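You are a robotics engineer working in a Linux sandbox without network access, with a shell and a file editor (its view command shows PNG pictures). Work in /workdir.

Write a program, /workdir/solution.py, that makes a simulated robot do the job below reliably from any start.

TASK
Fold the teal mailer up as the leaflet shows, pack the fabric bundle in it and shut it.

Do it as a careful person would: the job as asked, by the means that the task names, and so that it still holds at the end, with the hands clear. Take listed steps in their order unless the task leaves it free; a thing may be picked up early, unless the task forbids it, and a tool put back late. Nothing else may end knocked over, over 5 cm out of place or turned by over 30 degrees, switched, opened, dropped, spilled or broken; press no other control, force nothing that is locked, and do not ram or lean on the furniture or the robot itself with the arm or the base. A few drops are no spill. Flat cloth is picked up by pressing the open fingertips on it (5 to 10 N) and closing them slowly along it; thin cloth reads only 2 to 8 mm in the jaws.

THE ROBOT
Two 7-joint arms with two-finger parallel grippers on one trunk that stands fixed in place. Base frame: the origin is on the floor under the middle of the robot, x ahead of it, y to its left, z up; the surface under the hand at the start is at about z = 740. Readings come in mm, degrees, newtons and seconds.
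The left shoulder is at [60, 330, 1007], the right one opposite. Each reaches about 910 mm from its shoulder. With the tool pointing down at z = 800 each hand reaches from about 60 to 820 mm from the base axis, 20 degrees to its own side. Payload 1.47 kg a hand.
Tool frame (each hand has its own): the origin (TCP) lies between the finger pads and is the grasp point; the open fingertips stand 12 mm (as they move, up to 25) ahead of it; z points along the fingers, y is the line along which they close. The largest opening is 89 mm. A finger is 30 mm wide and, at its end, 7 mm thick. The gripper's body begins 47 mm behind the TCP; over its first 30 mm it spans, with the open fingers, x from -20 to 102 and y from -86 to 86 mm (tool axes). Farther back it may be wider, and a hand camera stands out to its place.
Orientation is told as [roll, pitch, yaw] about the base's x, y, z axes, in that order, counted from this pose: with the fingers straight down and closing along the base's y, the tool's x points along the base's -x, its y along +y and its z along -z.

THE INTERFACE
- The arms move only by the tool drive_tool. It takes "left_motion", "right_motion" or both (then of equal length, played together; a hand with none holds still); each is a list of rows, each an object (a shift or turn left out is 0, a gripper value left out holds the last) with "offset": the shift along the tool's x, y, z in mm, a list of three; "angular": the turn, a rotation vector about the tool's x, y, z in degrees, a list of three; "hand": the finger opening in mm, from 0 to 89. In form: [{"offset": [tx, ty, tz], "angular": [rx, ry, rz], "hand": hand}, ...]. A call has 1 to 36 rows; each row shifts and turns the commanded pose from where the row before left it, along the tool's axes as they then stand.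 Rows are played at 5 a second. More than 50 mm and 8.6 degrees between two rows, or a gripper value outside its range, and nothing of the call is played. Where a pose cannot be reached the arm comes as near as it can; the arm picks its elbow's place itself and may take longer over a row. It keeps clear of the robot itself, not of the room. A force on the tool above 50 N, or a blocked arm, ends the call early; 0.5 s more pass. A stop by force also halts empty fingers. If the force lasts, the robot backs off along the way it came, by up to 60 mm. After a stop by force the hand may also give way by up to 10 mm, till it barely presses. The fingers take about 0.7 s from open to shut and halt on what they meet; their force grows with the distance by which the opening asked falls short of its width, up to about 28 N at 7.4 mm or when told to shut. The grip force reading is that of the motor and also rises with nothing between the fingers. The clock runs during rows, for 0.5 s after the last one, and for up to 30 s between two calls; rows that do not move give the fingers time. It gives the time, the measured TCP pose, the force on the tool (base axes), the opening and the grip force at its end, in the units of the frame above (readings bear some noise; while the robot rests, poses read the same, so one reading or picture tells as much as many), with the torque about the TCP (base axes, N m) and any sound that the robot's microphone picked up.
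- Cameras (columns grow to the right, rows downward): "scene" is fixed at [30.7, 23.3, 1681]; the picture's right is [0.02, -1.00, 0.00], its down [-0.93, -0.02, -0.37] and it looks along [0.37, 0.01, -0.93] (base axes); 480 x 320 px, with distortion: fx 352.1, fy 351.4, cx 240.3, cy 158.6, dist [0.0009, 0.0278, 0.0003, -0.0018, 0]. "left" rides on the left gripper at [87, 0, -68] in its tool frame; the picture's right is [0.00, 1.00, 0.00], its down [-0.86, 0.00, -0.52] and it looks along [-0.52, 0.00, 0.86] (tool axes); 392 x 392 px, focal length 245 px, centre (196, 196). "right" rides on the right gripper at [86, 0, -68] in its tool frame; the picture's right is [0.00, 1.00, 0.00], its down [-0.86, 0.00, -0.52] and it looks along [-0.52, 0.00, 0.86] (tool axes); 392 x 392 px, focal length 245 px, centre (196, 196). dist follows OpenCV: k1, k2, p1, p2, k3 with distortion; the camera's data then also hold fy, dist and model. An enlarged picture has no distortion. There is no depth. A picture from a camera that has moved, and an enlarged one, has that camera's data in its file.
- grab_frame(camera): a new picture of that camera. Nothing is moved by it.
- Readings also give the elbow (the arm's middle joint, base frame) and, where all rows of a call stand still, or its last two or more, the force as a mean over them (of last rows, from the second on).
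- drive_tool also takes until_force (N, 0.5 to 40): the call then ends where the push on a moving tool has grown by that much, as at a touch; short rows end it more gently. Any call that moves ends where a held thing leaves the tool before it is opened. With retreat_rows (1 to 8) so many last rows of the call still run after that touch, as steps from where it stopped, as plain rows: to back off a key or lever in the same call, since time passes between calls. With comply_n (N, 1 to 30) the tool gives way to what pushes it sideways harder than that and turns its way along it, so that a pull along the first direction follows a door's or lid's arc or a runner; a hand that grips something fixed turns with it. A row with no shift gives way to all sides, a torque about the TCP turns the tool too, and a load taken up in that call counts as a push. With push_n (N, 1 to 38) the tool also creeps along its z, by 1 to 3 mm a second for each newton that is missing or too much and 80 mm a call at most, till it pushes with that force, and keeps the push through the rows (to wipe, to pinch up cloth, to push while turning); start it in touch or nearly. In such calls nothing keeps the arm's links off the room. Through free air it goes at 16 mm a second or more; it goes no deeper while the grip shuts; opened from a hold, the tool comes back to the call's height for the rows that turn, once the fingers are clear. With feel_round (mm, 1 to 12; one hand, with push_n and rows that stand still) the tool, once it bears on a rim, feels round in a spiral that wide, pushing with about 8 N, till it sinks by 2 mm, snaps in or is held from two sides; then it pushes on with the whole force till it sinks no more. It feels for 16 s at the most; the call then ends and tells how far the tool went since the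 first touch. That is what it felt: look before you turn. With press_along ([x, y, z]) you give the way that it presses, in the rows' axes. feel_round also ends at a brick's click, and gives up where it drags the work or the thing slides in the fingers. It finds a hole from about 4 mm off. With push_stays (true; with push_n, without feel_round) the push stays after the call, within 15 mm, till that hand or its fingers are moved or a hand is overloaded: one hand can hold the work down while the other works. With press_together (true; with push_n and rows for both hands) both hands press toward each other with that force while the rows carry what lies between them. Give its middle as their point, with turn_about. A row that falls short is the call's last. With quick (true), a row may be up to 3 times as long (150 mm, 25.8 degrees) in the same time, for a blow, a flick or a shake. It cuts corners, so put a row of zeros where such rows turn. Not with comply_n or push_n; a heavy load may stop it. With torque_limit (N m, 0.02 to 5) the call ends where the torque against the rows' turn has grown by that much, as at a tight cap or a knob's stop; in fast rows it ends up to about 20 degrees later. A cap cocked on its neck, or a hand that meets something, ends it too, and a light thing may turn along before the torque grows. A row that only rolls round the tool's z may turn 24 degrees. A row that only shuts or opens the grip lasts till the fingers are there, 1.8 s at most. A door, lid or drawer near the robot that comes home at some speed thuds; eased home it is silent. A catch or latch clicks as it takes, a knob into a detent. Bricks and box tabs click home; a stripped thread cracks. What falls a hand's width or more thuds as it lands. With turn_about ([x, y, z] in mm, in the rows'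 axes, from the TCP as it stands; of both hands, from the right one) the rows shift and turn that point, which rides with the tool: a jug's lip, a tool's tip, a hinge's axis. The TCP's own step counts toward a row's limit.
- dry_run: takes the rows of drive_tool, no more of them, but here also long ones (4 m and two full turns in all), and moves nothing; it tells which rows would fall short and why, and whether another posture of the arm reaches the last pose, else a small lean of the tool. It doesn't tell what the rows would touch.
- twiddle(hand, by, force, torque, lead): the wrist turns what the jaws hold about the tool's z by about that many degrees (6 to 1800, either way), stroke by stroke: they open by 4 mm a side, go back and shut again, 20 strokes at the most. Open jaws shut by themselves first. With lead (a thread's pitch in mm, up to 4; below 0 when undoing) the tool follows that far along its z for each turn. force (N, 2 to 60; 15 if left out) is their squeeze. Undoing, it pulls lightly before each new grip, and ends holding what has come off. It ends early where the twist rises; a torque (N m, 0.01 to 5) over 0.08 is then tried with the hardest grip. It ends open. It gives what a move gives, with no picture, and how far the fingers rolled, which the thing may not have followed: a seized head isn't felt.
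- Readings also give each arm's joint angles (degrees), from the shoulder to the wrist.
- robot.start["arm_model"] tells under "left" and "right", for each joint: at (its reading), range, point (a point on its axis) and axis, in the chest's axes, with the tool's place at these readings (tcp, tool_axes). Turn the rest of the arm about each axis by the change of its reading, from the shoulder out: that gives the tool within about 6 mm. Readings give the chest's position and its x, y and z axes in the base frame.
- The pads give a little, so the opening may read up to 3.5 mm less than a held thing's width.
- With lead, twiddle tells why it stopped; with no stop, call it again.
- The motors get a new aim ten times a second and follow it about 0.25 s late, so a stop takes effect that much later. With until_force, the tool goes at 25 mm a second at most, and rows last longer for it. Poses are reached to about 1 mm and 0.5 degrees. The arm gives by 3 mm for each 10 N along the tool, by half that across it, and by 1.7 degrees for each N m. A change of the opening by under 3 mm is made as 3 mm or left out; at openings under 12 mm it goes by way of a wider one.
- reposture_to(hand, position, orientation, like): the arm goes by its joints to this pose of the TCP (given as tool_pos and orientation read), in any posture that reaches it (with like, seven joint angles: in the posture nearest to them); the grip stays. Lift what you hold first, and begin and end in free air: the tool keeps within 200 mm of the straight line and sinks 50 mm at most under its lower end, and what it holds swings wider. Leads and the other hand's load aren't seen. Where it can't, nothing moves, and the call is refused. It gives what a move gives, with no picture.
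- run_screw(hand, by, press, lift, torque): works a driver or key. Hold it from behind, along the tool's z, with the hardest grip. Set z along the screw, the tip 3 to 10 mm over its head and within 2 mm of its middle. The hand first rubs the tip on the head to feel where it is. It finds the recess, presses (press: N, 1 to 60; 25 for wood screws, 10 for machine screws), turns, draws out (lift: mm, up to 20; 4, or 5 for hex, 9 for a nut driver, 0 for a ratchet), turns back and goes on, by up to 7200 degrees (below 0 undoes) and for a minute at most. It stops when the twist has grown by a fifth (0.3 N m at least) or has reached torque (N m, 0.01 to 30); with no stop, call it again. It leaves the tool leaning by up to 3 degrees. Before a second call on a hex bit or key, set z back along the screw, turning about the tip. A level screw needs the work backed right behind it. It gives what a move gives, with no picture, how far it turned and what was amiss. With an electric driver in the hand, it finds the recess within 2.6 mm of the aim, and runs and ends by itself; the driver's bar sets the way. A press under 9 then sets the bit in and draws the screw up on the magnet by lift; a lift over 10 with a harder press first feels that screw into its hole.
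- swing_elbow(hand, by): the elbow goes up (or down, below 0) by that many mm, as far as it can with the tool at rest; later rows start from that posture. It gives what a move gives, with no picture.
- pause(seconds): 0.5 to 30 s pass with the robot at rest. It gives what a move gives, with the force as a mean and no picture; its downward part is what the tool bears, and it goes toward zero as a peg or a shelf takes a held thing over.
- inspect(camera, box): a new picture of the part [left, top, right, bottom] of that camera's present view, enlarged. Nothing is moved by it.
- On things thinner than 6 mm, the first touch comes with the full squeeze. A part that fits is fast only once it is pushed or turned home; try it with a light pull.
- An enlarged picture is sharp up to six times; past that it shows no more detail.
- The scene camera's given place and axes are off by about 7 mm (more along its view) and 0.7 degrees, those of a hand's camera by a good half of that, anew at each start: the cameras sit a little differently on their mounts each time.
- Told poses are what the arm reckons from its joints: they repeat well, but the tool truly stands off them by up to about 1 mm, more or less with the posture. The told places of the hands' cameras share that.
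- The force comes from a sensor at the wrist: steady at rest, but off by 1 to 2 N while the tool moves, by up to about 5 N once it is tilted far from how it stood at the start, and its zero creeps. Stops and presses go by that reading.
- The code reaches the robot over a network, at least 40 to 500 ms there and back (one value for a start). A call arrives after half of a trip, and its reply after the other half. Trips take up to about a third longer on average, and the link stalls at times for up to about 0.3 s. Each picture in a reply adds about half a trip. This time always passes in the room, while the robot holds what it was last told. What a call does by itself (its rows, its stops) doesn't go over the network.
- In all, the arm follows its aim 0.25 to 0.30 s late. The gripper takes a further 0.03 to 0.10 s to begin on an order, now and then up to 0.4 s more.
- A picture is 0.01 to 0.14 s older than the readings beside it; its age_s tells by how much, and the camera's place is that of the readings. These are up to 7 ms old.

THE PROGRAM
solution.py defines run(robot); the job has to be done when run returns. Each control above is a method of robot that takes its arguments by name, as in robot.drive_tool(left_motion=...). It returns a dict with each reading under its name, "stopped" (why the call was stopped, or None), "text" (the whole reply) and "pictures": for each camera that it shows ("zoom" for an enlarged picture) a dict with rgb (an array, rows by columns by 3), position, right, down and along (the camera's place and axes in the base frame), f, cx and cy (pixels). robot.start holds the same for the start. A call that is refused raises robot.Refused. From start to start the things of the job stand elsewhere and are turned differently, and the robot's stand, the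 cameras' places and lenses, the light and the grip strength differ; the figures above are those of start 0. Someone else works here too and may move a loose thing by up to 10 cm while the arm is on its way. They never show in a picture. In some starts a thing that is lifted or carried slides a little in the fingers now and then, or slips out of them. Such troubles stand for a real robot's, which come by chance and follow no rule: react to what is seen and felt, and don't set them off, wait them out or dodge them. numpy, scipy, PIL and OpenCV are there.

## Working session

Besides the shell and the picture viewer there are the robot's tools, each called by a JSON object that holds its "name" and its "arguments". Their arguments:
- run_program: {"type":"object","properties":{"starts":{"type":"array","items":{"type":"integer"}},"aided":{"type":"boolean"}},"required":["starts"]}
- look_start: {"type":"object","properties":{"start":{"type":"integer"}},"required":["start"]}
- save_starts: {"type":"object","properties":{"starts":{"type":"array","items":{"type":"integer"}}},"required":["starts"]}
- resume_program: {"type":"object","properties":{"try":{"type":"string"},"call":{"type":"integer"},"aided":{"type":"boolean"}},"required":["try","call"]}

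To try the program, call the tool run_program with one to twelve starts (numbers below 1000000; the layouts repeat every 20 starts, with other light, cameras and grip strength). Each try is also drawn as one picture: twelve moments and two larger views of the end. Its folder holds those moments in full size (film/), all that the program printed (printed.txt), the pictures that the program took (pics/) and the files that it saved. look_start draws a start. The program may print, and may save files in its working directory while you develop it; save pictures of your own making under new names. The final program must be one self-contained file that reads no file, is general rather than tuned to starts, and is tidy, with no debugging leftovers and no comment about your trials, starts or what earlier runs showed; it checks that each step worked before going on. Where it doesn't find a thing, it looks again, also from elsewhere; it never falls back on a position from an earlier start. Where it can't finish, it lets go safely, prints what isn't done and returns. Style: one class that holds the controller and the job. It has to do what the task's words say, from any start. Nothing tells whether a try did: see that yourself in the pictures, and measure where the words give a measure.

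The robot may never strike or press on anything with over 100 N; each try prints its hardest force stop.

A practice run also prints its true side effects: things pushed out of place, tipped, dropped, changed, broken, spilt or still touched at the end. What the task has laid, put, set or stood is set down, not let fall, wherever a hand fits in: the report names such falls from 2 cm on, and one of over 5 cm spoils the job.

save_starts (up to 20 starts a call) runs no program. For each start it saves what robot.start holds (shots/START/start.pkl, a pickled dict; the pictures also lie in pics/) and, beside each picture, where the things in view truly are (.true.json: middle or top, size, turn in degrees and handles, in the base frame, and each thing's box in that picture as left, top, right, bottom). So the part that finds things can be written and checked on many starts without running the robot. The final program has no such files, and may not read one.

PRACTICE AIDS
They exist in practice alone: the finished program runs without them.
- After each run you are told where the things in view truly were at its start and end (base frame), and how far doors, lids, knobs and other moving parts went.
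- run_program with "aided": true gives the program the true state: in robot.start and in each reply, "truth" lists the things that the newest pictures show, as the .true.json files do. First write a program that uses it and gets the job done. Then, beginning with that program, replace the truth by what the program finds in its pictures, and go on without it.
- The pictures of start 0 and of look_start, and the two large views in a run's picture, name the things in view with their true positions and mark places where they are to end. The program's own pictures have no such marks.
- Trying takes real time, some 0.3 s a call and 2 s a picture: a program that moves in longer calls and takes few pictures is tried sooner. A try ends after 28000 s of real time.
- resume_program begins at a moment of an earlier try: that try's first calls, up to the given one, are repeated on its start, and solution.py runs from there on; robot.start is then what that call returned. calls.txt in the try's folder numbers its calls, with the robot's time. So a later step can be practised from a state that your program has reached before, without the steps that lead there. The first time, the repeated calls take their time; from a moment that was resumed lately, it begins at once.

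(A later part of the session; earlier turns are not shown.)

{"name": "run_program", "arguments": {"starts": [2,0,12], "aided": true}}

```text
start 2: the program ran to its end; ended at 493 s after 221 calls; force stops 0; side effects: none; picture: runs/055_start2/film.png
truly, at the start (base frame, mm): teal mailer middle [419.0, 33.0, 741.0], turned 11.0 degrees; fabric bundle middle [565.0, -135.0, 755.0], turned -44.0 degrees; teal mailer inside top [418.0, 37.0, 743.0], turned 11.0 degrees; teal mailer back wall middle [404.0, 109.0, 741.0], turned to -0.0 degrees (shut 90.0, open 0.0); teal mailer lid middle [389.0, 184.0, 741.0], turned to -0.0 degrees (shut 90.0, open 0.0); teal mailer right back ear middle [525.0, 132.0, 741.0], turned to 0.0 degrees (shut 90.0, open 0.0); teal mailer right lid wing middle [495.0, 207.0, 741.0], turned to 0.0 degrees (shut 90.0, open 0.0); teal mailer right outer wall middle [543.0, 58.0, 741.0], turned to 0.0 degrees (shut 90.0, open 0.0); teal mailer right wall top middle [570.0, 64.0, 741.0], turned to 0.0 degrees (shut 90.0, open 0.0); teal mailer tuck flap middle [375.0, 255.0, 741.0], turned to -0.0 degrees (shut 90.0, open 0.0); teal mailer right inner wall middle [596.0, 69.0, 741.0], turned to 0.0 degrees (shut 90.0, open 0.0); teal mailer left lid wing middle [282.0, 164.0, 741.0], turned to 0.0 degrees (shut 90.0, open 0.0); teal mailer left back ear middle [283.0, 84.0, 741.0], turned to 0.0 degrees (shut 90.0, open 0.0); teal mailer front wall middle [434.0, -42.0, 741.0], turned to 0.0 degrees (shut 90.0, open 0.0); teal mailer right front ear middle [555.0, -17.0, 741.0], turned to -0.0 degrees (shut 90.0, open 0.0); teal mailer left outer wall middle [294.0, 8.0, 741.0], turned to -0.0 degrees (shut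 90.0, open 0.0)
truly, at the end (base frame, mm): teal mailer middle [312.0, 8.0, 741.0], turned -90.0 degrees; fabric bundle middle [530.0, -255.0, 755.0], turned -44.0 degrees; teal mailer inside top [316.0, 8.0, 743.0], turned -90.0 degrees; teal mailer tuck flap middle [371.0, 8.0, 913.0], turned to 0.9 degrees (shut 90.0, open 0.0); teal mailer left lid wing middle [369.0, 117.0, 842.0], turned to 0.1 degrees (shut 90.0, open 0.0); teal mailer right lid wing middle [370.0, -101.0, 842.0], turned to 0.1 degrees (shut 90.0, open 0.0); teal mailer left inner wall middle [311.0, 135.0, 793.0], turned to 60.1 degrees (shut 90.0, open 0.0); teal mailer lid middle [369.0, 8.0, 841.0], turned to 0.8 degrees (shut 90.0, open 0.0); teal mailer left wall top middle [311.0, 150.0, 773.0], turned to 36.1 degrees (shut 90.0, open 0.0); teal mailer left front ear middle [278.0, 112.0, 766.0], turned to 78.6 degrees (shut 90.0, open 0.0); teal mailer right front ear middle [280.0, -96.0, 766.0], turned to 80.1 degrees (shut 90.0, open 0.0); teal mailer left outer wall middle [311.0, 130.0, 756.0], turned to 37.1 degrees (shut 90.0, open 0.0); teal mailer left back ear middle [343.0, 111.0, 765.0], turned to 81.8 degrees (shut 90.0, open 0.0); teal mailer right back ear middle [344.0, -95.0, 765.0], turned to 82.0 degrees (shut 90.0, open 0.0); teal mailer right outer wall middle [313.0, -119.0, 742.0], turned to 0.1 degrees (shut 90.0, open 0.0); teal mailer front wall middle [256.0, 7.0, 765.0], turned to 85.1 degrees (shut 90.0, open 0.0)
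truly, parts that move: teal mailer back wall turns from 90 (shut) to 0 (open) degrees: -0 at the start, -0 to 161.5 on the way, 87.6 at the end; teal mailer lid turns from 90 (shut) to 0 (open) degrees: -0 at the start, -7.5 to 5.5 on the way, 0.8 at the end; teal mailer right back ear turns from 90 (shut) to 0 (open) degrees: 0 at the start, -73.1 to 121.1 on the way, 82 at the end; teal mailer right lid wing turns from 90 (shut) to 0 (open) degrees: 0 at the start, 0 to 0.2 on the way, 0.1 at the end; teal mailer right outer wall turns from 90 (shut) to 0 (open) degrees: 0 at the start, -0.7 to 1.5 on the way, 0.1 at the end; teal mailer right wall top turns from 90 (shut) to 0 (open) degrees: 0 at the start, -0.5 to 0 on the way, -0.1 at the end; teal mailer tuck flap turns from 90 (shut) to 0 (open) degrees: -0 at the start, -0 to 1.2 on the way, 0.9 at the end; teal mailer right inner wall turns from 90 (shut) to 0 (open) degrees: 0 at the start, 0 to 0.7 on the way, 0.4 at the end
Not done: roll the left wall in, and all that follows it (three tries did not do it).

start 0: the program ran to its end; ended at 478 s after 193 calls; force stops 3, the hardest at 50 N; side effects: none; picture: runs/055_start0/film.png
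truly, at the start (base frame, mm): teal mailer middle [299.0, 100.0, 741.0], turned -92.0 degrees; fabric bundle middle [391.0, -175.0, 755.0], turned -163.0 degrees; teal mailer inside top [303.0, 100.0, 743.0], turned -92.0 degrees; teal mailer left back ear middle [380.0, 220.0, 741.0], turned to 0.0 degrees (shut 90.0, open 0.0); teal mailer left lid wing middle [458.0, 202.0, 741.0], turned to 0.0 degrees (shut 90.0, open 0.0); teal mailer left wall top middle [305.0, 254.0, 741.0], turned to 0.0 degrees (shut 90.0, open 0.0); teal mailer left outer wall middle [304.0, 227.0, 741.0], turned to 0.0 degrees (shut 90.0, open 0.0); teal mailer left inner wall middle [306.0, 280.0, 741.0], turned to 0.0 degrees (shut 90.0, open 0.0); teal mailer back wall middle [376.0, 97.0, 741.0], turned to -0.0 degrees (shut 90.0, open 0.0); teal mailer lid middle [452.0, 94.0, 741.0], turned to -0.0 degrees (shut 90.0, open 0.0); teal mailer left front ear middle [227.0, 226.0, 741.0], turned to -0.0 degrees (shut 90.0, open 0.0); leaflet middle [744.0, 90.0, 873.0], turned -95.0 degrees; teal mailer right lid wing middle [449.0, -15.0, 741.0], turned to 0.0 degrees (shut 90.0, open 0.0); teal mailer tuck flap middle [524.0, 91.0, 741.0], turned to -0.0 degrees (shut 90.0, open 0.0); teal mailer front wall middle [221.0, 103.0, 741.0], turned to 0.0 degrees (shut 90.0, open 0.0); teal mailer right back ear middle [370.0, -26.0, 741.0], turned to 0.0 degrees (shut 90.0, open 0.0)
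truly, at the end (base frame, mm): teal mailer middle [312.0, -3.0, 741.0], turned -90.0 degrees; fabric bundle middle [491.0, -255.0, 755.0], turned -163.0 degrees; teal mailer inside top [316.0, -3.0, 743.0], turned -90.0 degrees; teal mailer left inner wall middle [312.0, 110.0, 806.0], turned to 33.9 degrees (shut 90.0, open 0.0); teal mailer right lid wing middle [398.0, -111.0, 837.0], turned to 0.1 degrees (shut 90.0, open 0.0); teal mailer left lid wing middle [398.0, 106.0, 837.0], turned to 0.1 degrees (shut 90.0, open 0.0); teal mailer left wall top middle [312.0, 125.0, 785.0], turned to 37.2 degrees (shut 90.0, open 0.0); teal mailer tuck flap middle [420.0, -3.0, 905.0], turned to 0.9 degrees (shut 90.0, open 0.0); teal mailer right front ear middle [273.0, -105.0, 770.0], turned to 82.8 degrees (shut 90.0, open 0.0); teal mailer left front ear middle [273.0, 99.0, 770.0], turned to 86.1 degrees (shut 90.0, open 0.0); teal mailer left outer wall middle [312.0, 113.0, 762.0], turned to 58.2 degrees (shut 90.0, open 0.0); teal mailer right back ear middle [351.0, -106.0, 770.0], turned to 81.6 degrees (shut 90.0, open 0.0); teal mailer left back ear middle [351.0, 100.0, 770.0], turned to 83.7 degrees (shut 90.0, open 0.0); teal mailer lid middle [398.0, -3.0, 836.0], turned to 0.2 degrees (shut 90.0, open 0.0); teal mailer right outer wall middle [312.0, -130.0, 742.0], turned to 0.6 degrees (shut 90.0, open 0.0); teal mailer right wall top middle [312.0, -157.0, 742.0], turned to -0.1 degrees (shut 90.0, open 0.0)
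truly, parts that move: teal mailer left back ear turns from 90 (shut) to 0 (open) degrees: 0 at the start, -69.1 to 147.8 on the way, 83.7 at the end; teal mailer left lid wing turns from 90 (shut) to 0 (open) degrees: 0 at the start, 0 to 0.1 on the way, 0.1 at the end; teal mailer left wall top turns from 90 (shut) to 0 (open) degrees: 0 at the start, 0 to 72 on the way, 37.2 at the end; teal mailer left outer wall turns from 90 (shut) to 0 (open) degrees: 0 at the start, 0 to 103.8 on the way, 58.2 at the end; teal mailer left inner wall turns from 90 (shut) to 0 (open) degrees: 0 at the start, 0 to 66.7 on the way, 33.9 at the end; teal mailer back wall turns from 90 (shut) to 0 (open) degrees: -0 at the start, -0 to 160.6 on the way, 71.4 at the end; teal mailer lid turns from 90 (shut) to 0 (open) degrees: -0 at the start, -7.6 to 5.6 on the way, 0.2 at the end; teal mailer left front ear turns from 90 (shut) to 0 (open) degrees: -0 at the start, -73.3 to 157.6 on the way, 86.1 at the end
Trouble while trying to roll the left wall in: stopped in row 18 (right hand): the force on the tool passed its limit at 50 N (the readings are from after the stop); the commanded pose is now the measured one
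Trouble while trying to roll the left wall in: stopped in row 8 (left hand): the force on the tool passed its limit at 50 N (the readings are from after the stop); the commanded pose is now the measured one
Trouble while trying to roll the left wall in: stopped in row 7 (right hand): the force on the tool passed its limit at 50 N (the readings are from after the stop); the commanded pose is now the measured one
Not done: roll the left wall in, and all that follows it (three tries did not do it).

start 12: the program ran to its end; ended at 488 s after 208 calls; force stops 2, the hardest at 50 N; side effects: none; picture: runs/055_start12/film.png
truly, at the start (base frame, mm): teal mailer middle [353.0, 68.0, 741.0], turned -62.0 degrees; fabric bundle middle [438.0, -305.0, 755.0], turned -49.0 degrees; teal mailer inside top [356.0, 70.0, 743.0], turned -62.0 degrees; teal mailer lid middle [488.0, 139.0, 741.0], turned to -0.0 degrees (shut 90.0, open 0.0); teal mailer back wall middle [421.0, 104.0, 741.0], turned to -0.0 degrees (shut 90.0, open 0.0); teal mailer left lid wing middle [439.0, 236.0, 741.0], turned to 0.0 degrees (shut 90.0, open 0.0); teal mailer left back ear middle [363.0, 212.0, 741.0], turned to 0.0 degrees (shut 90.0, open 0.0); teal mailer tuck flap middle [553.0, 173.0, 741.0], turned to -0.0 degrees (shut 90.0, open 0.0); teal mailer left outer wall middle [294.0, 180.0, 741.0], turned to 0.0 degrees (shut 90.0, open 0.0); teal mailer left wall top middle [281.0, 204.0, 741.0], turned to 0.0 degrees (shut 90.0, open 0.0); teal mailer right lid wing middle [540.0, 44.0, 741.0], turned to 0.0 degrees (shut 90.0, open 0.0); teal mailer left inner wall middle [269.0, 227.0, 741.0], turned to 0.0 degrees (shut 90.0, open 0.0); teal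 mailer right back ear middle [477.0, -6.0, 741.0], turned to 0.0 degrees (shut 90.0, open 0.0); teal mailer front wall middle [284.0, 32.0, 741.0], turned to 0.0 degrees (shut 90.0, open 0.0); teal mailer left front ear middle [228.0, 142.0, 741.0], turned to -0.0 degrees (shut 90.0, open 0.0); teal mailer right inner wall middle [436.0, -92.0, 741.0], turned to 0.0 degrees (shut 90.0, open 0.0)
truly, at the end (base frame, mm): teal mailer middle [319.0, 15.0, 741.0], turned -90.0 degrees; fabric bundle middle [537.0, -254.0, 755.0], turned -49.0 degrees; teal mailer inside top [323.0, 15.0, 743.0], turned -90.0 degrees; teal mailer tuck flap middle [380.0, 15.0, 913.0], turned to 0.9 degrees (shut 90.0, open 0.0); teal mailer right lid wing middle [378.0, -94.0, 842.0], turned to 0.1 degrees (shut 90.0, open 0.0); teal mailer left lid wing middle [377.0, 124.0, 842.0], turned to 0.1 degrees (shut 90.0, open 0.0); teal mailer left inner wall middle [319.0, 143.0, 794.0], turned to 55.1 degrees (shut 90.0, open 0.0); teal mailer lid middle [377.0, 15.0, 841.0], turned to 0.7 degrees (shut 90.0, open 0.0); teal mailer left wall top middle [319.0, 156.0, 773.0], turned to 37.3 degrees (shut 90.0, open 0.0); teal mailer right front ear middle [287.0, -88.0, 766.0], turned to 82.1 degrees (shut 90.0, open 0.0); teal mailer left front ear middle [286.0, 119.0, 766.0], turned to 78.8 degrees (shut 90.0, open 0.0); teal mailer left outer wall middle [319.0, 137.0, 756.0], turned to 37.2 degrees (shut 90.0, open 0.0); teal mailer right back ear middle [352.0, -89.0, 765.0], turned to 81.2 degrees (shut 90.0, open 0.0); teal mailer left back ear middle [351.0, 118.0, 765.0], turned to 81.1 degrees (shut 90.0, open 0.0); teal mailer right outer wall middle [320.0, -112.0, 742.0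], turned to 0.7 degrees (shut 90.0, open 0.0); teal mailer front wall middle [263.0, 15.0, 765.0], turned to 85.3 degrees (shut 90.0, open 0.0)
truly, parts that move: teal mailer lid turns from 90 (shut) to 0 (open) degrees: -0 at the start, -3.9 to 5.5 on the way, 0.7 at the end; teal mailer back wall turns from 90 (shut) to 0 (open) degrees: -0 at the start, -0 to 158.9 on the way, 87.1 at the end; teal mailer left lid wing turns from 90 (shut) to 0 (open) degrees: 0 at the start, 0 to 0.1 on the way, 0.1 at the end; teal mailer left back ear turns from 90 (shut) to 0 (open) degrees: 0 at the start, -62 to 122.4 on the way, 81.1 at the end; teal mailer tuck flap turns from 90 (shut) to 0 (open) degrees: -0 at the start, -0 to 1.2 on the way, 0.9 at the end; teal mailer left outer wall turns from 90 (shut) to 0 (open) degrees: 0 at the start, 0 to 90.7 on the way, 37.2 at the end; teal mailer left wall top turns from 90 (shut) to 0 (open) degrees: 0 at the start, 0 to 72 on the way, 37.3 at the end; teal mailer right lid wing turns from 90 (shut) to 0 (open) degrees: 0 at the start, 0 to 0.2 on the way, 0.1 at the end
Trouble while trying to roll the left wall in: stopped in row 7 (right hand): the force on the tool passed its limit at 50 N (the readings are from after the stop); the commanded pose is now the measured one
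Trouble while trying to roll the left wall in: stopped in row 8 (right hand): the force on the tool passed its limit at 50 N (the readings are from after the stop); the commanded pose is now the measured one
Not done: roll the left wall in, and all that follows it (three tries did not do it).
```

```bash
cd /workdir; for s in 2 0 12; do echo == $s; grep '^#' runs/055_start$s/log.txt | cut -c1-300; done
```

```text
== 2
# edge 229.5 [  3.4  -4.1 -10.8  -0.1  -0.    0.6  -0.1   1.8] [ 1.7  0.1  1.2  0.2 -0.1  0.2  0.1 -1.8]
#1 call 16 t24 start: place [417.4  31.8 101.4] err [-1.6 -1.2 -0.3] match 0.93 
#2 call 34 t56 clear the bundle out of the way: place [417.5  31.9 101.5] err [-1.5 -1.3 -0.1] match 0.97 
#3 call 50 t88 lay the blank in front of the robot: place [359.9  -1.2   1.9] err [-2.1 -1.3  0.2] match 0.96 LBE=0(-4) LW=0(+4)
#4 call 72 t135 raise the front wall: place [363.4  -0.2   1.9] err [-3.6 -1.   0.2] match 0.81 FW=38(+9) BW=11 LOW=1(+4) RFE=-0(-5) RW=0(-4) ROW=1(+4)
#5 call 84 t166 crease the front wall: place [375.8   0.2   1.8] err [ 6.8 -1.   0.1] match 0.49 FW=87(+11) BW=10(+14) LFE=-34 LBE=0(+6) LWT=-0(+3) LIW=-0(+3) RFE=-34(-6) RBE=0(+3) RW=0(+3) ROW=0(+19) RIW=-0(-3)
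#6 call 91 t185 draw the mailer near: place [313.2   0.3   0.5] err [ 5.8 -0.7  0.3] match 0.47 FW=82(+7) BW=9(+15) LFE=-34 LBE=0(+3) LOW=0(-3) LWT=-0(+4) LIW=-0(+4) RFE=-34(-3) RW=0(+3) ROW=0(+5) RWT=-0(+3)
#7 call 112 t229 fold the back wall: place [303.7   0.3   1. ] err [-1.  -1.   0.2] match 0.87 T=1(-3) LFE=-34 LBE=-36 RFE=-34 RBE=-36 RW=0(-5) RWT=-0(-3)
#8 call 126 t270 fold the right ears: place [304.5  -0.9   1. ] err [-1.3 -1.   0.2] match 0.74 BW=84 LFE=-34(+3) RFE=80(-3) RBE=82(-3)
#9 call 142 t323 fold the left ears: place [305.9   1.5   0.8] err [-1.4 -0.9  0. ] match 0.91 LFE=82 LBE=82 LWT=0(-3) RFE=80 RBE=82
#10 call 164 t369 raise the left wall: place [307.    2.1   0.7] err [-1.3 -0.9 -0.2] match 0.89 FW=80 LFE=82 LBE=82 LOW=43 LWT=12 LIW=9(+3) RFE=80 RBE=82
#11 call 183 t411 roll the left wall in: place [307.9   3.5   0.6] err [-1.3 -0.6 -0.2] match 0.89 FW=84 LFE=82 LBE=82 LOW=40(-5) LWT=36(+29) LIW=60(+33) RFE=80 RBE=82
#12 call 202 t455 roll the left wall in: place [310.6   5.5   0.4] err [-0.4 -0.9 -0.1] match 0.90 FW=86(-3) LFE=80 LBE=82 LOW=38(-6) LWT=36(+31) LIW=60(+34) RFE=80(+3) RBE=82
#13 call 221 t493 roll the left wall in: place [311.5   6.8   0.2] err [-0.5 -0.8 -0.3] match 0.88 FW=85 LFE=79 LBE=82 LOW=37(-7) LWT=36(+33) LIW=60(+31) RFE=80(-3) RBE=82
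== 0
# edge 181.6 [ 1.4  3.7 -0.5 -0.1 -0.3  0.   1.3  0.5] [ 4.2  0.8 -8.5  0.  -0.   0.2 -1.3 -0.5]
#1 call 16 t27 start: place [298.  102.3  -2.3] err [-1.   2.3 -0.1] match 0.95 
#2 call 32 t55 clear the bundle out of the way: place [298.  102.2  -2.3] err [-1.   2.2 -0.1] match 0.95 LBE=0(-4)
#3 call 47 t83 lay the blank in front of the robot: place [311.8   5.5   1.3] err [-0.4  2.6 -0.1] match 0.95 LBE=0(-4) LW=0(+4) RBE=0(-3)
#4 call 67 t135 raise the front wall: place [317.3   6.6   0.8] err [0.1 2.2 0.1] match 0.97 FW=36 BW=10
#5 call 81 t172 crease the front wall: place [318.5   6.5   0.7] err [-0.7  2.1 -0.1] match 0.57 FW=90(-8) BW=10(-8) LFE=-36 LOW=0(+15) RFE=-36(-9) RW=0(+7)
#6 call 88 t190 draw the mailer near: place [310.7   7.5  -0.1] err [ 7.5  2.5 -0.1] match 0.50 FW=87(+8) BW=9(+13) L=-0(-4) LFE=-36 LWT=0(+3) LIW=0(+4) RFE=-36 ROW=0(+16)
#7 call 105 t233 fold the back wall: place [302.3   7.2   0.1] err [ 1.   2.1 -0.1] match 0.89 FW=87 T=1(-3) LFE=-36 LBE=-35 LW=0(-3) RFE=-36 RBE=-35 RW=0(-5)
#8 call 118 t274 fold the right ears: place [302.7   5.9   0.2] err [ 0.4  1.8 -0.1] match 0.71 FW=82 L=1(+10) T=1(+3) LFE=-36 LW=0(+3) RFE=83(-3) RBE=82(-3) RW=0(-3) RWT=0(-3)
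#9 call 135 t330 fold the left ears: place [303.8   7.9   0.1] err [ 0.2  1.9 -0.2] match 0.90 LFE=84 LBE=82 RFE=83 RBE=82(+3)
#10 call 158 t385 raise the left wall: place [304.9   9.4   0. ] err [ 0.6  2.  -0.2] match 0.87 L=1(-3) LFE=84 LBE=82 LOW=44(-3) LWT=10 LIW=8(+3) RFE=83 RBE=82(+3)
#11 call 172 t422 roll the left wall in: place [307.3   7.1  -0.2] err [ 0.   2.1 -0.4] match 0.78 FW=80(-4) LFE=84(+4) LBE=83 LOW=50(-3) LWT=37(-24) LIW=9 RFE=83(+3) RBE=82
#12 call 185 t456 roll the left wall in: place [313.5   0.2  -0.6] err [ 2.5  2.2 -0.6] match 0.63 FW=72(+8) L=0(-6) LFE=86(-4) LBE=84(-4) LOW=58(-11) LWT=37 LIW=34(-25) RFE=83(-6) RBE=82
#13 call 193 t477 roll the left wall in: place [313.7  -0.8  -0.2] err [ 1.7  1.9 -0.2] match 0.93 L=0(-5) T=1(+3) LFE=86 LBE=84(-4) LOW=58 LWT=37 LIW=34 RFE=83 RBE=82 ROW=1(-3)
== 12
# edge 234.6 [ 1.   0.8 -0.1  0.1  0.3 -0.3 -0.6  0.1] [-5.9  2.1 -2.3 -0.   0.  -0.   0.6 -0.1]
#1 call 16 t25 start: place [352.3  67.2  27.6] err [-0.5 -0.5 -0.1] match 0.95 
#2 call 37 t65 clear the bundle out of the way: place [352.5  66.8  27.6] err [-0.3 -1.  -0.1] match 0.98 
#3 call 53 t98 lay the blank in front of the robot: place [363.6  -0.4   2.1] err [-0.4 -0.9 -0.1] match 0.96 LBE=0(-3) RBE=0(-4)
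#4 call 76 t150 raise the front wall: place [370.2   1.6   1.9] err [ 0.  -0.6 -0. ] match 0.97 FW=36 BW=10
#5 call 89 t183 crease the front wall: place [374.2   0.9   2. ] err [-0.6 -1.1 -0. ] match 0.59 FW=88(-9) BW=10(-7) LFE=-35(-3) LOW=1(+14) RFE=-35(-11) RBE=0(-3) RW=0(+8)
#6 call 96 t201 draw the mailer near: place [318.8   2.4  -0.2] err [6.2 0.2 0.1] match 0.51 FW=84(+8) BW=9(+12) LFE=-35 LBE=1(+3) LOW=0(-3) LWT=0(+4) LIW=0(+4) RFE=-35(-3) RW=0(+4) ROW=0(+14)
#7 call 115 t246 fold the back wall: place [311.1   2.4   0.5] err [ 0.1 -0.6 -0.1] match 0.92 LFE=-35(+3) LBE=-33 RFE=-35 RBE=-33 RW=0(-3) RWT=0(-4)
#8 call 130 t288 fold the right ears: place [312.5   1.2   0.5] err [ 0.5 -0.9  0. ] match 0.75 FW=79 L=1(+11) T=1(+6) LFE=-35(+3) LW=0(-11) LWT=0(-3) RFE=82 RBE=81 RW=0(-5) RWT=0(-3)
#9 call 145 t341 fold the left ears: place [314.2   4.1   0.4] err [ 0.2 -0.9 -0.2] match 0.92 LFE=83 LBE=81 LWT=0(-3) RFE=82(-3) RBE=81(+4)
#10 call 165 t388 raise the left wall: place [315.8   5.4   0.3] err [ 0.8 -0.9 -0.2] match 0.89 LFE=83 LBE=81 LOW=44 LWT=16(-6) LIW=4(+6) RFE=82(-3) RBE=81(+4)
#11 call 180 t425 roll the left wall in: place [316.   11.6   0.3] err [-0.8 -1.  -0.1] match 0.86 FW=82 LFE=83 LBE=81 LW=0(+3) LOW=50(+62) LWT=37(-21) LIW=55(-51) RFE=82(-3) RBE=81
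#12 call 200 t469 roll the left wall in: place [319.4  13.5   0.1] err [ 1.1 -1.3 -0.1] match 0.90 FW=85 LFE=79(-3) LBE=81 LOW=37(-7) LWT=37(+30) LIW=55(+34) RFE=82(-3) RBE=81
#13 call 208 t487 roll the left wall in: place [320.1  13.6   0.1] err [ 1.1 -1.4  0.1] match 0.94 FW=85 L=1(-3) LFE=79(-4) LBE=81 LOW=37 LWT=37(+3) LIW=55 RFE=82(-3) RBE=81
```

```bash
cd /workdir; sed -n '/^#4 /,/^#5 /p;/^#10 /,/^#11 /p' runs/055_start2/log.txt | cut -c1-170; sed -n '/^#10 /,/^#11 /p' runs/055_start0/log.txt | cut -c1-170;  sed -n '/^#10 /,/^#11 /p' runs/055_start12/log.txt | cut -c1-170; grep -n "def " dev/s3.py dev/s2.py
```

```text
#4 call 72 t135 raise the front wall: place [363.4  -0.2   1.9] err [-3.6 -1.   0.2] match 0.81 FW=38(+9) BW=11 LOW=1(+4) RFE=-0(-5) RW=0(-4) ROW=1(+4)
  73 t146 fly H[-123.5    0.5    7.3]e[ 0.3  0.4 -0. ]F[-0.  -0.5  0.8]g89 O[21.2  0.1 30.7]e[-0.1  0.1 -0.6]F[0.5 0.2 0.3]g89
  74 t148 hold_down H[-123.2    0.7    7.5]e[0.3 0.2 0.2]F[-0.  -0.4  0.6]g89 O[21.5  0.7  9.1]e[2.9 0.7 6. ]F[-0.6 -3.  12.8]g89
  75 t149 nudge H[-123.2    0.7    7.5]e[0.3 0.2 0.2]F[-0.1 -0.4  0.6]g89 O[21.6  0.9  8.9]e[4.1 2.2 7.8]F[-0.6 -2.  15.9]g89
  76 t155 crease_front_wall H[-36.9  -0.6  21.7]e[-4.2 -0.6  4.4]F[-12.6   2.7  12.2]g89 O[23.1  0.5  9.2]e[5.6 1.8 8.1]F[ 3.8 -1.1 13.1]g89
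  77 t156 nudge H[-34.7  -0.6  18.7]e[-4.2 -0.7  4.8]F[-13.1   3.1  12.7]g89 O[23.2  0.4  9.2]e[5.7 1.7 8.1]F[ 4.5 -0.7 12.7]g89
  78 t158 nudge H[-32.1  -1.2  14.9]e[-3.5 -1.2  4.6]F[-12.    2.6  12.4]g89 O[23.4  0.4  9.4]e[6.  1.7 8.2]F[ 6.  -0.3 12.6]g89
  79 t161 crease_front_wall H[-90.   -0.2  62.8]e[-0.2 -0.3 -0.2]F[ 0.3 -0.3  0.8]g89 O[23.2  0.5  9.2]e[5.7 1.8 8.1]F[ 3.5 -1.6 13.9]g89
  80 t162 crease_front_wall H[-89.5  -0.3  62.5]e[ 0.3 -0.3 -0.5]F[ 0.4 -0.3  0.5]g89 O[21.5  0.5 30.8]e[ 0.1  0.5 -0.4]F[ 0.3 -0.1 -0.1]g89
  81 t165 fly H[-59.8 124.9 247.5]e[ 0.3 -0.1 -0.3]F[0.  0.  0.4]g89 O[ 100.2 -124.9  247.6]e[ 0.2  0.1 -0.2]F[0.4 0.2 0.1]g89
  82 t166 look_round H[-59.7 124.9 247.4]e[ 0.1  0.  -0.1]F[0.1 0.1 0.6]g89 O[ 100.  -124.4  247.4]e[-0.2  0.5 -0.2]F[0.4 0.2 0.2]g89
#5 call 84 t166 crease the front wall: place [375.8   0.2   1.8] err [ 6.8 -1.   0.1] match 0.49 FW=87(+11) BW=10(+14) LFE=-34 LBE=0(+6) LWT=-0(+3) LIW=-0(+3) RFE=-34(-6)
#10 call 164 t369 raise the left wall: place [307.    2.1   0.7] err [-1.3 -0.9 -0.2] match 0.89 FW=80 LFE=82 LBE=82 LOW=43 LWT=12 LIW=9(+3) RFE=80 RBE=82
  165 t375 fly H[ 25.3 206.3 278.7]e[ 0.4 -0.4  0.9]F[ 0.6 -0.7  0.7]g89 O[ -62.3 -125.3  247.4]e[0.2 0.3 0.1]F[ 0.1 -0.3  0.2]g88
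  167 t383 fly H[-20.9 209.   46.3]e[ 0.2 -0.5 -0.9]F[ 0.3 -0.5  0.6]g54 O[-17.  -40.1  25.4]e[ 0.  -0.   0.4]F[ 0.1 -0.5  0.4]g0
  168 t385 hold_down H[-20.9 208.7  46.7]e[-0.  -0.3  0.4]F[ 0.6 -0.5  0.6]g54 O[-16.3 -39.1   3.6]e[-0.2 -0.6 10.8]F[ -5.3 -12.7  32.5]g0
  169 t386 nudge H[-20.8 208.9  46.6]e[ 0.1 -0.1  0.3]F[ 0.5 -0.4  0.4]g54 O[-16.3 -39.1   3.9]e[2.2 5.3 8.8]F[-2.4 -0.3 20.8]g0
  170 t387 nudge H[-20.8 208.9  46.7]e[ 0.1 -0.1  0.4]F[ 0.5 -0.6  0.7]g54 O[-16.2 -39.1   3.8]e[ 3.1  5.  11.2]F[-1.3 -2.  25. ]g0
  171 t392 roll_side_wall H[-11.1  85.4  22. ]e[-0.1  0.5  0.9]F[ 0.4 -1.1  2.5]g43 O[-16.2 -39.1   3.8]e[ 3.1  5.  11.2]F[-1.3 -2.  24.8]g0
  172 t396 roll_side_wall H[-10.8 101.3  18.1]e[-0.8  0.3 -1.8]F[ 0.3 -3.3  0.3]g9 O[-16.1 -38.9   3.8]e[ 3.2  5.2 11.2]F[-1.3 -1.6 24.8]g0
  173 t399 roll_side_wall H[-12.7  99.4  60.5]e[-0.8  0.3  0.5]F[ 0.6 -0.4  1.1]g0 O[-16.2 -38.9   3.8]e[ 3.1  5.2 11.2]F[-1.5 -1.5 24.6]g0
  174 t400 roll_side_wall H[-11.7  95.9  50.6]e[ 0.3 -3.1  8.6]F[-4.6 -0.4 19.2]g0 O[-16.2 -38.9   3.8]e[ 3.1  5.2 11.2]F[-1.  -1.3 24.1]g0
  175 t402 nudge H[-11.7  95.6  50.2]e[ 0.3 -3.4 10.3]F[-4.5 -1.2 21.9]g0 O[-16.1 -38.9   3.8]e[ 3.2  5.2 11.2]F[-1.1 -1.3 24.2]g0
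  176 t403 nudge H[-11.5  94.   49.3]e[ 0.5 -4.9 13.4]F[-6.6 -1.7 27.8]g0 O[-16.1 -38.9   3.8]e[ 3.2  5.2 11.2]F[-0.8 -1.1 23.8]g0
  177 t404 nudge H[-11.5  92.6  48.6]e[ 0.5 -6.3 15. ]F[-9.9 -2.5 32.7]g0 O[-16.1 -38.8   3.8]e[ 3.2  5.3 11.2]F[-0.5 -0.9 23.7]g0
  178 t406 roll_side_wall H[-12.3  99.6  90.8]e[-0.5  0.5  0.8]F[ 0.5 -0.5  0.6]g0 O[-16.  -38.8   3.8]e[ 3.3  5.3 11.2]F[-1.3 -1.4 24.6]g0
  179 t408 roll_side_wall H[-12.4  99.2  90.7]e[-0.6  0.1  0.7]F[ 0.4 -0.5  0.4]g0 O[-17.6 -40.6  24. ]e[-0.7 -0.7 -0.5]F[ 0.1 -0.5 -0.1]g8
  180 t410 fly H[-60.9 124.8 247.8]e[-0.9 -0.3  0. ]F[ 0.6 -0.5  0.6]g89 O[ -60.6 -125.8  247. ]e[-0.6 -0.9 -0.8]F[ 0.3 -0.2  0. ]g89
  181 t411 look_round H[-60.8 124.9 247.8]e[0.1 0.1 0. ]F[ 0.6 -0.4  0.8]g89 O[ -60.4 -125.7  247.5]e[0.2 0.1 0.5]F[ 0.3 -0.4  0. ]g89
#11 call 183 t411 roll the left wall in: place [307.9   3.5   0.6] err [-1.3 -0.6 -0.2] match 0.89 FW=84 LFE=82 LBE=82 LOW=40(-5) LWT=36(+29) LIW=60(+33) RFE=80 RBE=82
#10 call 158 t385 raise the left wall: place [304.9   9.4   0. ] err [ 0.6  2.  -0.2] match 0.87 L=1(-3) LFE=84 LBE=82 LOW=44(-3) LWT=10 LIW=8(+3) RFE=83 RBE=82(+3)
  159 t392 fly H[ 27.1 203.  278.6]e[0.4 0.5 0.8]F[ 0.2 -0.2  0.4]g89 O[ -62.3 -126.7  247.1]e[-0.1  0.   0.1]F[ 0.2 -0.1  0.3]g89
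  161 t400 fly H[-20.4 210.7  47.3]e[0.5 1.1 0. ]F[-0.4 -0.3 -0.2]g54 O[-17.4 -39.9  25. ]e[-0.4  0.1  0. ]F[-0.3 -0.2  0.3]g0
  162 t403 hold_down H[-20.4 210.6  47.6]e[-0.  -0.1  0.3]F[-0.4 -0.3 -0.2]g54 O[-15.6 -37.3   3.1]e[ 0.6  1.  10.3]F[ -6.  -12.2  33.1]g0
  163 t404 nudge H[-20.2 210.7  47.5]e[ 0.2 -0.   0.2]F[-0.5 -0.2 -0.3]g54 O[-15.6 -37.3   3.4]e[3.2 6.6 8. ]F[-1.   2.  19.7]g0
  164 t406 nudge H[-20.3 210.7  47.5]e[ 0.1 -0.   0.2]F[-0.5 -0.2 -0.2]g54 O[-15.6 -37.3   3.3]e[ 3.5  5.4 10.9]F[-1.3 -3.9 26.9]g0
  165 t407 nudge H[-20.3 210.7  47.5]e[ 0.1 -0.   0.2]F[-0.5 -0.2 -0.3]g54 O[-15.6 -37.3   3.3]e[ 4.   7.1 11. ]F[-1.  -1.3 27.7]g0
  STOP stopped in row 18 (right hand): the force on the tool passed its limit at 50 N (the readings are from after the stop); t
  166 t411 roll_side_wall H[-15.3  84.7  42.9]e[0. 0. 0.]F[ 1.8 -1.9  7.7]g48 O[-17.8 -39.5   4.1]e[0. 0. 0.]F[ 0.1 -2.   3.3]g0
  167 t415 let_go H[-17.5 109.9 117.5]e[-2.2  2.  -4.6]F[-0.4  0.  -0.2]g62 O[-17.8 -39.1   4. ]e[ 0.   0.4 -0.2]F[-0.5 -1.7  4.2]g0
  168 t418 let_go H[-17.9 109.8 117.4]e[-2.6  1.9 -4.7]F[-0.3 -0.1 -0.1]g62 O[-24.9 -51.9  81.5]e[ 0.3 -0.1 -0.7]F[-0.1 -0.1  0.3]g14
  169 t420 fly H[-60.7 126.  243.9]e[-0.5  0.9 -3.9]F[0.2 0.2 0.3]g89 O[ -59.8 -125.4  246.3]e[ 0.2 -0.5 -1.5]F[-0.4 -0.4  0.2]g89
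  170 t422 look_round H[-60.7 125.9 243.9]e[ 0.  -0.1  0. ]F[0.2 0.1 0.3]g89 O[ -59.7 -125.2  246.3]e[0.1 0.3 0. ]F[-0.2 -0.4  0.3]g89
#11 call 172 t422 roll the left wall in: place [307.3   7.1  -0.2] err [ 0.   2.1 -0.4] match 0.78 FW=80(-4) LFE=84(+4) LBE=83 LOW=50(-3) LWT=37(-24) LIW=9 RFE=83(+3) RBE
#10 call 165 t388 raise the left wall: place [315.8   5.4   0.3] err [ 0.8 -0.9 -0.2] match 0.89 LFE=83 LBE=81 LOW=44 LWT=16(-6) LIW=4(+6) RFE=82(-3) RBE=81(+4)
  166 t394 fly H[ 17.  203.6 278.7]e[0.  0.1 0.9]F[-0.  -0.6  0.2]g89 O[ -61.4 -126.7  247.5]e[-0.1 -0.4 -0.1]F[-0.5  0.7 -0.5]g89
  168 t402 fly H[-20.5 208.6  46.7]e[ 0.5 -0.8 -0.6]F[ 0.4 -0.2 -0.1]g54 O[-17.  -40.   25.2]e[0.1 0.  0.2]F[-0.5  0.4 -0.2]g0
  169 t405 hold_down H[-20.5 208.6  47. ]e[-0.  -0.1  0.3]F[ 0.1 -0.1  0.5]g54 O[-15.8 -38.3   3.1]e[ 0.2  0.1 10.3]F[ -5.5 -10.3  28.7]g0
  170 t406 nudge H[-20.4 208.7  46.9]e[ 0.1 -0.   0.2]F[ 0.2 -0.   0.5]g54 O[-15.8 -38.2   3.3]e[2.6 4.7 9.7]F[-2.  -1.1 21.1]g0
  171 t408 nudge H[-20.4 208.7  46.9]e[ 0.1 -0.   0.2]F[ 0.2 -0.1  0.4]g54 O[-15.7 -38.2   3.2]e[ 3.3  4.9 12.1]F[-2.7 -3.  26.2]g0
  172 t409 nudge H[-20.4 208.7  46.9]e[ 0.1 -0.   0.2]F[ 0.2 -0.   0.4]g54 O[-15.7 -38.2   3.2]e[ 4.4  6.1 12.4]F[-1.5 -0.8 26.9]g0
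  173 t414 roll_side_wall H[-11.7  85.4  21.3]e[-0.7  0.5  0.2]F[-1.6  0.9  1.5]g43 O[-15.7 -38.3   3.2]e[ 4.4  6.  12.4]F[-1.5 -0.7 26.9]g0
  STOP stopped in row 7 (right hand): the force on the tool passed its limit at 50 N (the readings are from after the stop); th
  174 t416 roll_side_wall H[ -9.8 100.9  16.9]e[0. 0. 0.]F[-1.1  1.7  2.8]g10 O[-16.5 -38.7   4. ]e[0. 0. 0.]F[-1.3 -1.   2.3]g0
  175 t420 let_go H[-10.9 101.2  94.7]e[-0.6  0.5 -2.1]F[ 0.2  0.3 -0.1]g24 O[-16.5 -38.5   4. ]e[0.  0.2 0. ]F[-1.  -0.5  3. ]g0
  176 t422 let_go H[-10.9 101.3  94.5]e[-0.6  0.6 -2.3]F[0.  0.1 0. ]g24 O[-24.5 -51.1  81.3]e[ 0.3  0.4 -0.5]F[-0.5  0.4 -0.6]g14
  177 t424 fly H[-60.2 124.3 246.2]e[-0.2 -0.7 -1.6]F[ 0.  -0.1 -0.1]g89 O[ -60.2 -124.5  246.7]e[-0.3  0.5 -1.1]F[-0.4  0.4 -0.4]g89
  178 t425 look_round H[-60.2 124.3 246. ]e[ 0.   0.  -0.2]F[ 0.1  0.  -0.2]g89 O[ -60.1 -124.5  246.6]e[ 0.1  0.  -0.1]F[-0.5  0.6 -0.2]g89
#11 call 180 t425 roll the left wall in: place [316.   11.6   0.3] err [-0.8 -1.  -0.1] match 0.86 FW=82 LFE=83 LBE=81 LW=0(+3) LOW=50(+62) LWT=37(-21) LIW=55(-51) RFE=82
dev/s3.py:1:def chain(F,h,t1,t2,u=0):
dev/s3.py:4:def roll_way(F,h,u=-10):
dev/s3.py:16:def side_start(d,F,h):
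dev/s3.py:25:def three(d,h): return [d.T.get(h+n,{}).get('now') for n in (' outer wall',' wall top',' inner wall')]
dev/s3.py:26:def side(d,F,h,z):
dev/s3.py:41:def roll(d,F,h):
dev/s2.py:1:def ear_way(F,h,k,w=87):
dev/s2.py:11:def ears(d,F,h):
```

```bash
cd /workdir; cat dev/s3.py | cut -c1-220; sed -n 1,30p dev/s2.py | cut -c1-220
```

```text
def chain(F,h,t1,t2,u=0):
    s=SG[h]; D=lambda a: A(0,s*np.cos(np.radians(a)),np.sin(np.radians(a)))
    return Hinge(F,A(u,103.2*s,1.5)+47*D(t1)+6.8*D(t1+t2),(0,s,0),(0,0,1),50)
def roll_way(F,h,u=-10):
    s=SG[h]; out=[]
    for phi in range(70,241,10):
        t1=np.interp(phi,(70,150),(42,90)); W=chain(F,h,t1,min(phi-t1-10,98),u)
        lean=np.interp(phi,(180,230),(20,0)); R=hand(F,s*lean*np.interp(phi,(90,150),(1.2,.8)),lean,90*s)
        for g in range(54,5,-1):
            p=W.lay(phi,np.interp(phi,(90,180,240),(26,40,42)),R,g,ref=(0,-s*g/2),which=(-s,))[0]
            q=(p+fingers(g,(s,))@R.T-F.o)@F.M*[1,s,1]
            if t1<90 or q[:,1].min()<105.5: break
        out.append((p,R,g))
    for g,v,z in ((26,93,11),(22,95,13),(18,97,15),(14,99,17),(10,100.5,19),(6,101,20)): out.append((at(F.p(u,v*s,z),R,g),R,g))
    return out
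def side_start(d,F,h):
    s=SG[h]; o=OTHER[h]; go=lambda p=None,q=None: d.go(**{h:p,o:q}); V=F.M[:,1]*s
    H=Hold(d,F,o,-16,-40*s,-10*s,8,-90*s,0); H.x=0; R=hand(F,270*s,-2,90*s); P=lambda v,z,R=R: (at(F.p(0,v*s,z),R,0,x=-15),R,0)
    fly(d,F,top=130,**{h:(P(212,25),270*s),o:(H.pose(30),-10*s)})
    d.sync(h); d.sync(o); H.down(27)
    go([P(212,4)+(3,),P(212,-2)+(2,),wait(1)]); push_to(d,h,(0,0,-1),3,2.5)
    z=d.cmd[h][0][2]-P(0,0)[0][2]; n=8
    go([P(204,z)+(2,),P(204-n/1.4,z)+(3,),wait(1)]); push_to(d,h,-V,n,1.4); rep(d,F,'edge')
    return z
def three(d,h): return [d.T.get(h+n,{}).get('now') for n in (' outer wall',' wall top',' inner wall')]
def side(d,F,h,z):
    s=SG[h]; o=OTHER[h]; go=lambda p=None,q=None: d.go(**{h:p,o:q}); see=(0,100*s,30)
    lean=lambda a: hand(F,270*s,a,90*s); P=lambda v,z,R: (at(F.p(0,v*s,z),R,0,x=-15),R,0)
    r=s*F.inv(d.cmd[h][0]+d.cmd[h][1]@A(-15,0,tipz(0)))[1]-152; print('r',r,'z',z)
    B=Hinge(F,(0,152*s,1.5),(0,s,0),(0,0,1),50)
    arc=lambda a,r: (at(B.pt(a,r,1.5-z),lean(np.interp(a,(10,50),(-2,10))),0,x=-15),lean(np.interp(a,(10,50),(-2,10))),0)
    for a0,a1,n in ((3,15,8.3),(18,27,8.3),(30,36,8.3),(39,54,7.5)):
        go([arc(a,r) for a in range(a0,a1+1,3)]+[wait(1)]); d.look(); f=np.linalg.norm(d.force(h)); print(a1,round(r,1),d.force(h),three(d,h))
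        r+=np.clip((f-n)/1.5,-1.5,1.5)
    go([P(180,28,lean(18))+(3,),P(171,12,lean(24))+(4,),wait(1)]); rep(d,F,'root',see,110)
    C=Hinge(F,(0,103.2*s,1.5),(0,s,0),(0,0,1),50)
    root=lambda a: (at(C.pt(a,np.interp(a,(12,24,60),(58,55,37)),1.5),lean(np.interp(a,(50,100),(24,8))),0,x=-15),lean(np.interp(a,(50,100),(24,8))),0)
    go([root(a) for a in range(12,55,6)]+[wait(1)]); rep(d,F,'55',see,110)
    go([root(a) for a in range(62,93,6)]+[wait(1)]); rep(d,F,'90',see,110)
    go([root(a) for a in range(80,39,-10)]+[P(175,45,lean(15))+(3,)]); rep(d,F,'free',see,110)
def roll(d,F,h):
    s=SG[h]; o=OTHER[h]; go=lambda p=None,q=None: d.go(**{h:p,o:q}); see=(0,100*s,30); V=F.M[:,1]*s
    W=roll_way(F,h)
    fly(d,F,top=150,**{h:((W[0][0]+V*15,)+W[0][1:],24*s)}); d.sync(h)
    for a,b in ((0,10),(10,16),(16,21)): go(W[a:b]+[wait(1)]); rep(d,F,f'roll {b} g{d.last[h+"_opening"]}',see,110)
    R=hand(F,0); P=lambda z: (at(F.p(-12,99*s,z),R,0),R,0)
    go([(None,None,30,3),(d.cmd[h][0]+A(0,0,50),None),P(60)+(4,),P(42)+(4,),wait(1)]); push_to(d,h,(0,0,-1),24,2.3); rep(d,F,'seat',see,110)
    go([P(55)+(3,),P(120)]); rep(d,F,'done',see,110)
def ear_way(F,h,k,w=87):
    "k=1 back ear, -1 front ear"
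    s=SG[h]; up=A(k*np.cos(np.radians(w)),0,np.sin(np.radians(w))); inn=A(-k*up[2],0,k*up[0])
    E=Hinge(F,A(54*k,99.8*s,1.5)+up*16,(0,s,0),inn,52); out=[]
    for a in range(-54,163,8):
        lean=np.interp(a,(100,160),(28,32)) if k>0 else np.interp(a,(20,100),(0,10)); az=np.interp(a,(-54,-20,15,100),(50,75,90,165)) if k>0 else 110
        R=hand(F,270*s,lean,az*s); p=E.lay(a,38+9*np.cos(np.radians(a)),R,0,top=24)[0]
        p[2]+=F.o[2]+(20 if k>0 else 17)-(p+R[:,2]*tipz(0))[2]
        out.append((p,R,0))
    return out
def ears(d,F,h):
    s=SG[h]; o=OTHER[h]; go=lambda p=None,q=None: d.go(**{h:p,o:q}); see=(0,60*s,40)
    H=Hold(d,F,o,-16,-40*s,-10*s,8,-90*s,0); H.x=0
    up=lambda w,z,v=0,u=0: (w[0]+F.M@A(u,v*s,z),w[1],0)
    W=ear_way(F,h,1)
    fly(d,F,**{h:(up(W[0],30,25,15),270*s),o:(H.pose(30),-10*s)})
    d.sync(h); d.sync(o); H.down(27); rep(d,F,'held')
    go([up(W[0],0,0,8)]+W+[wait(1)]); rep(d,F,'back ear',see)
    V=ear_way(F,h,-1)
    go(W[-2:-10:-2]+[up(W[-10],45,15,-10),up(V[0],55),up(V[0],0)+(3,)]+V+[wait(1)]); rep(d,F,'front ear',see)
    go(V[-2:-10:-2]+[up(V[-10],60,10),up(V[-10],100,60)]); H.free(100); rep(d,F,'done',see)
```

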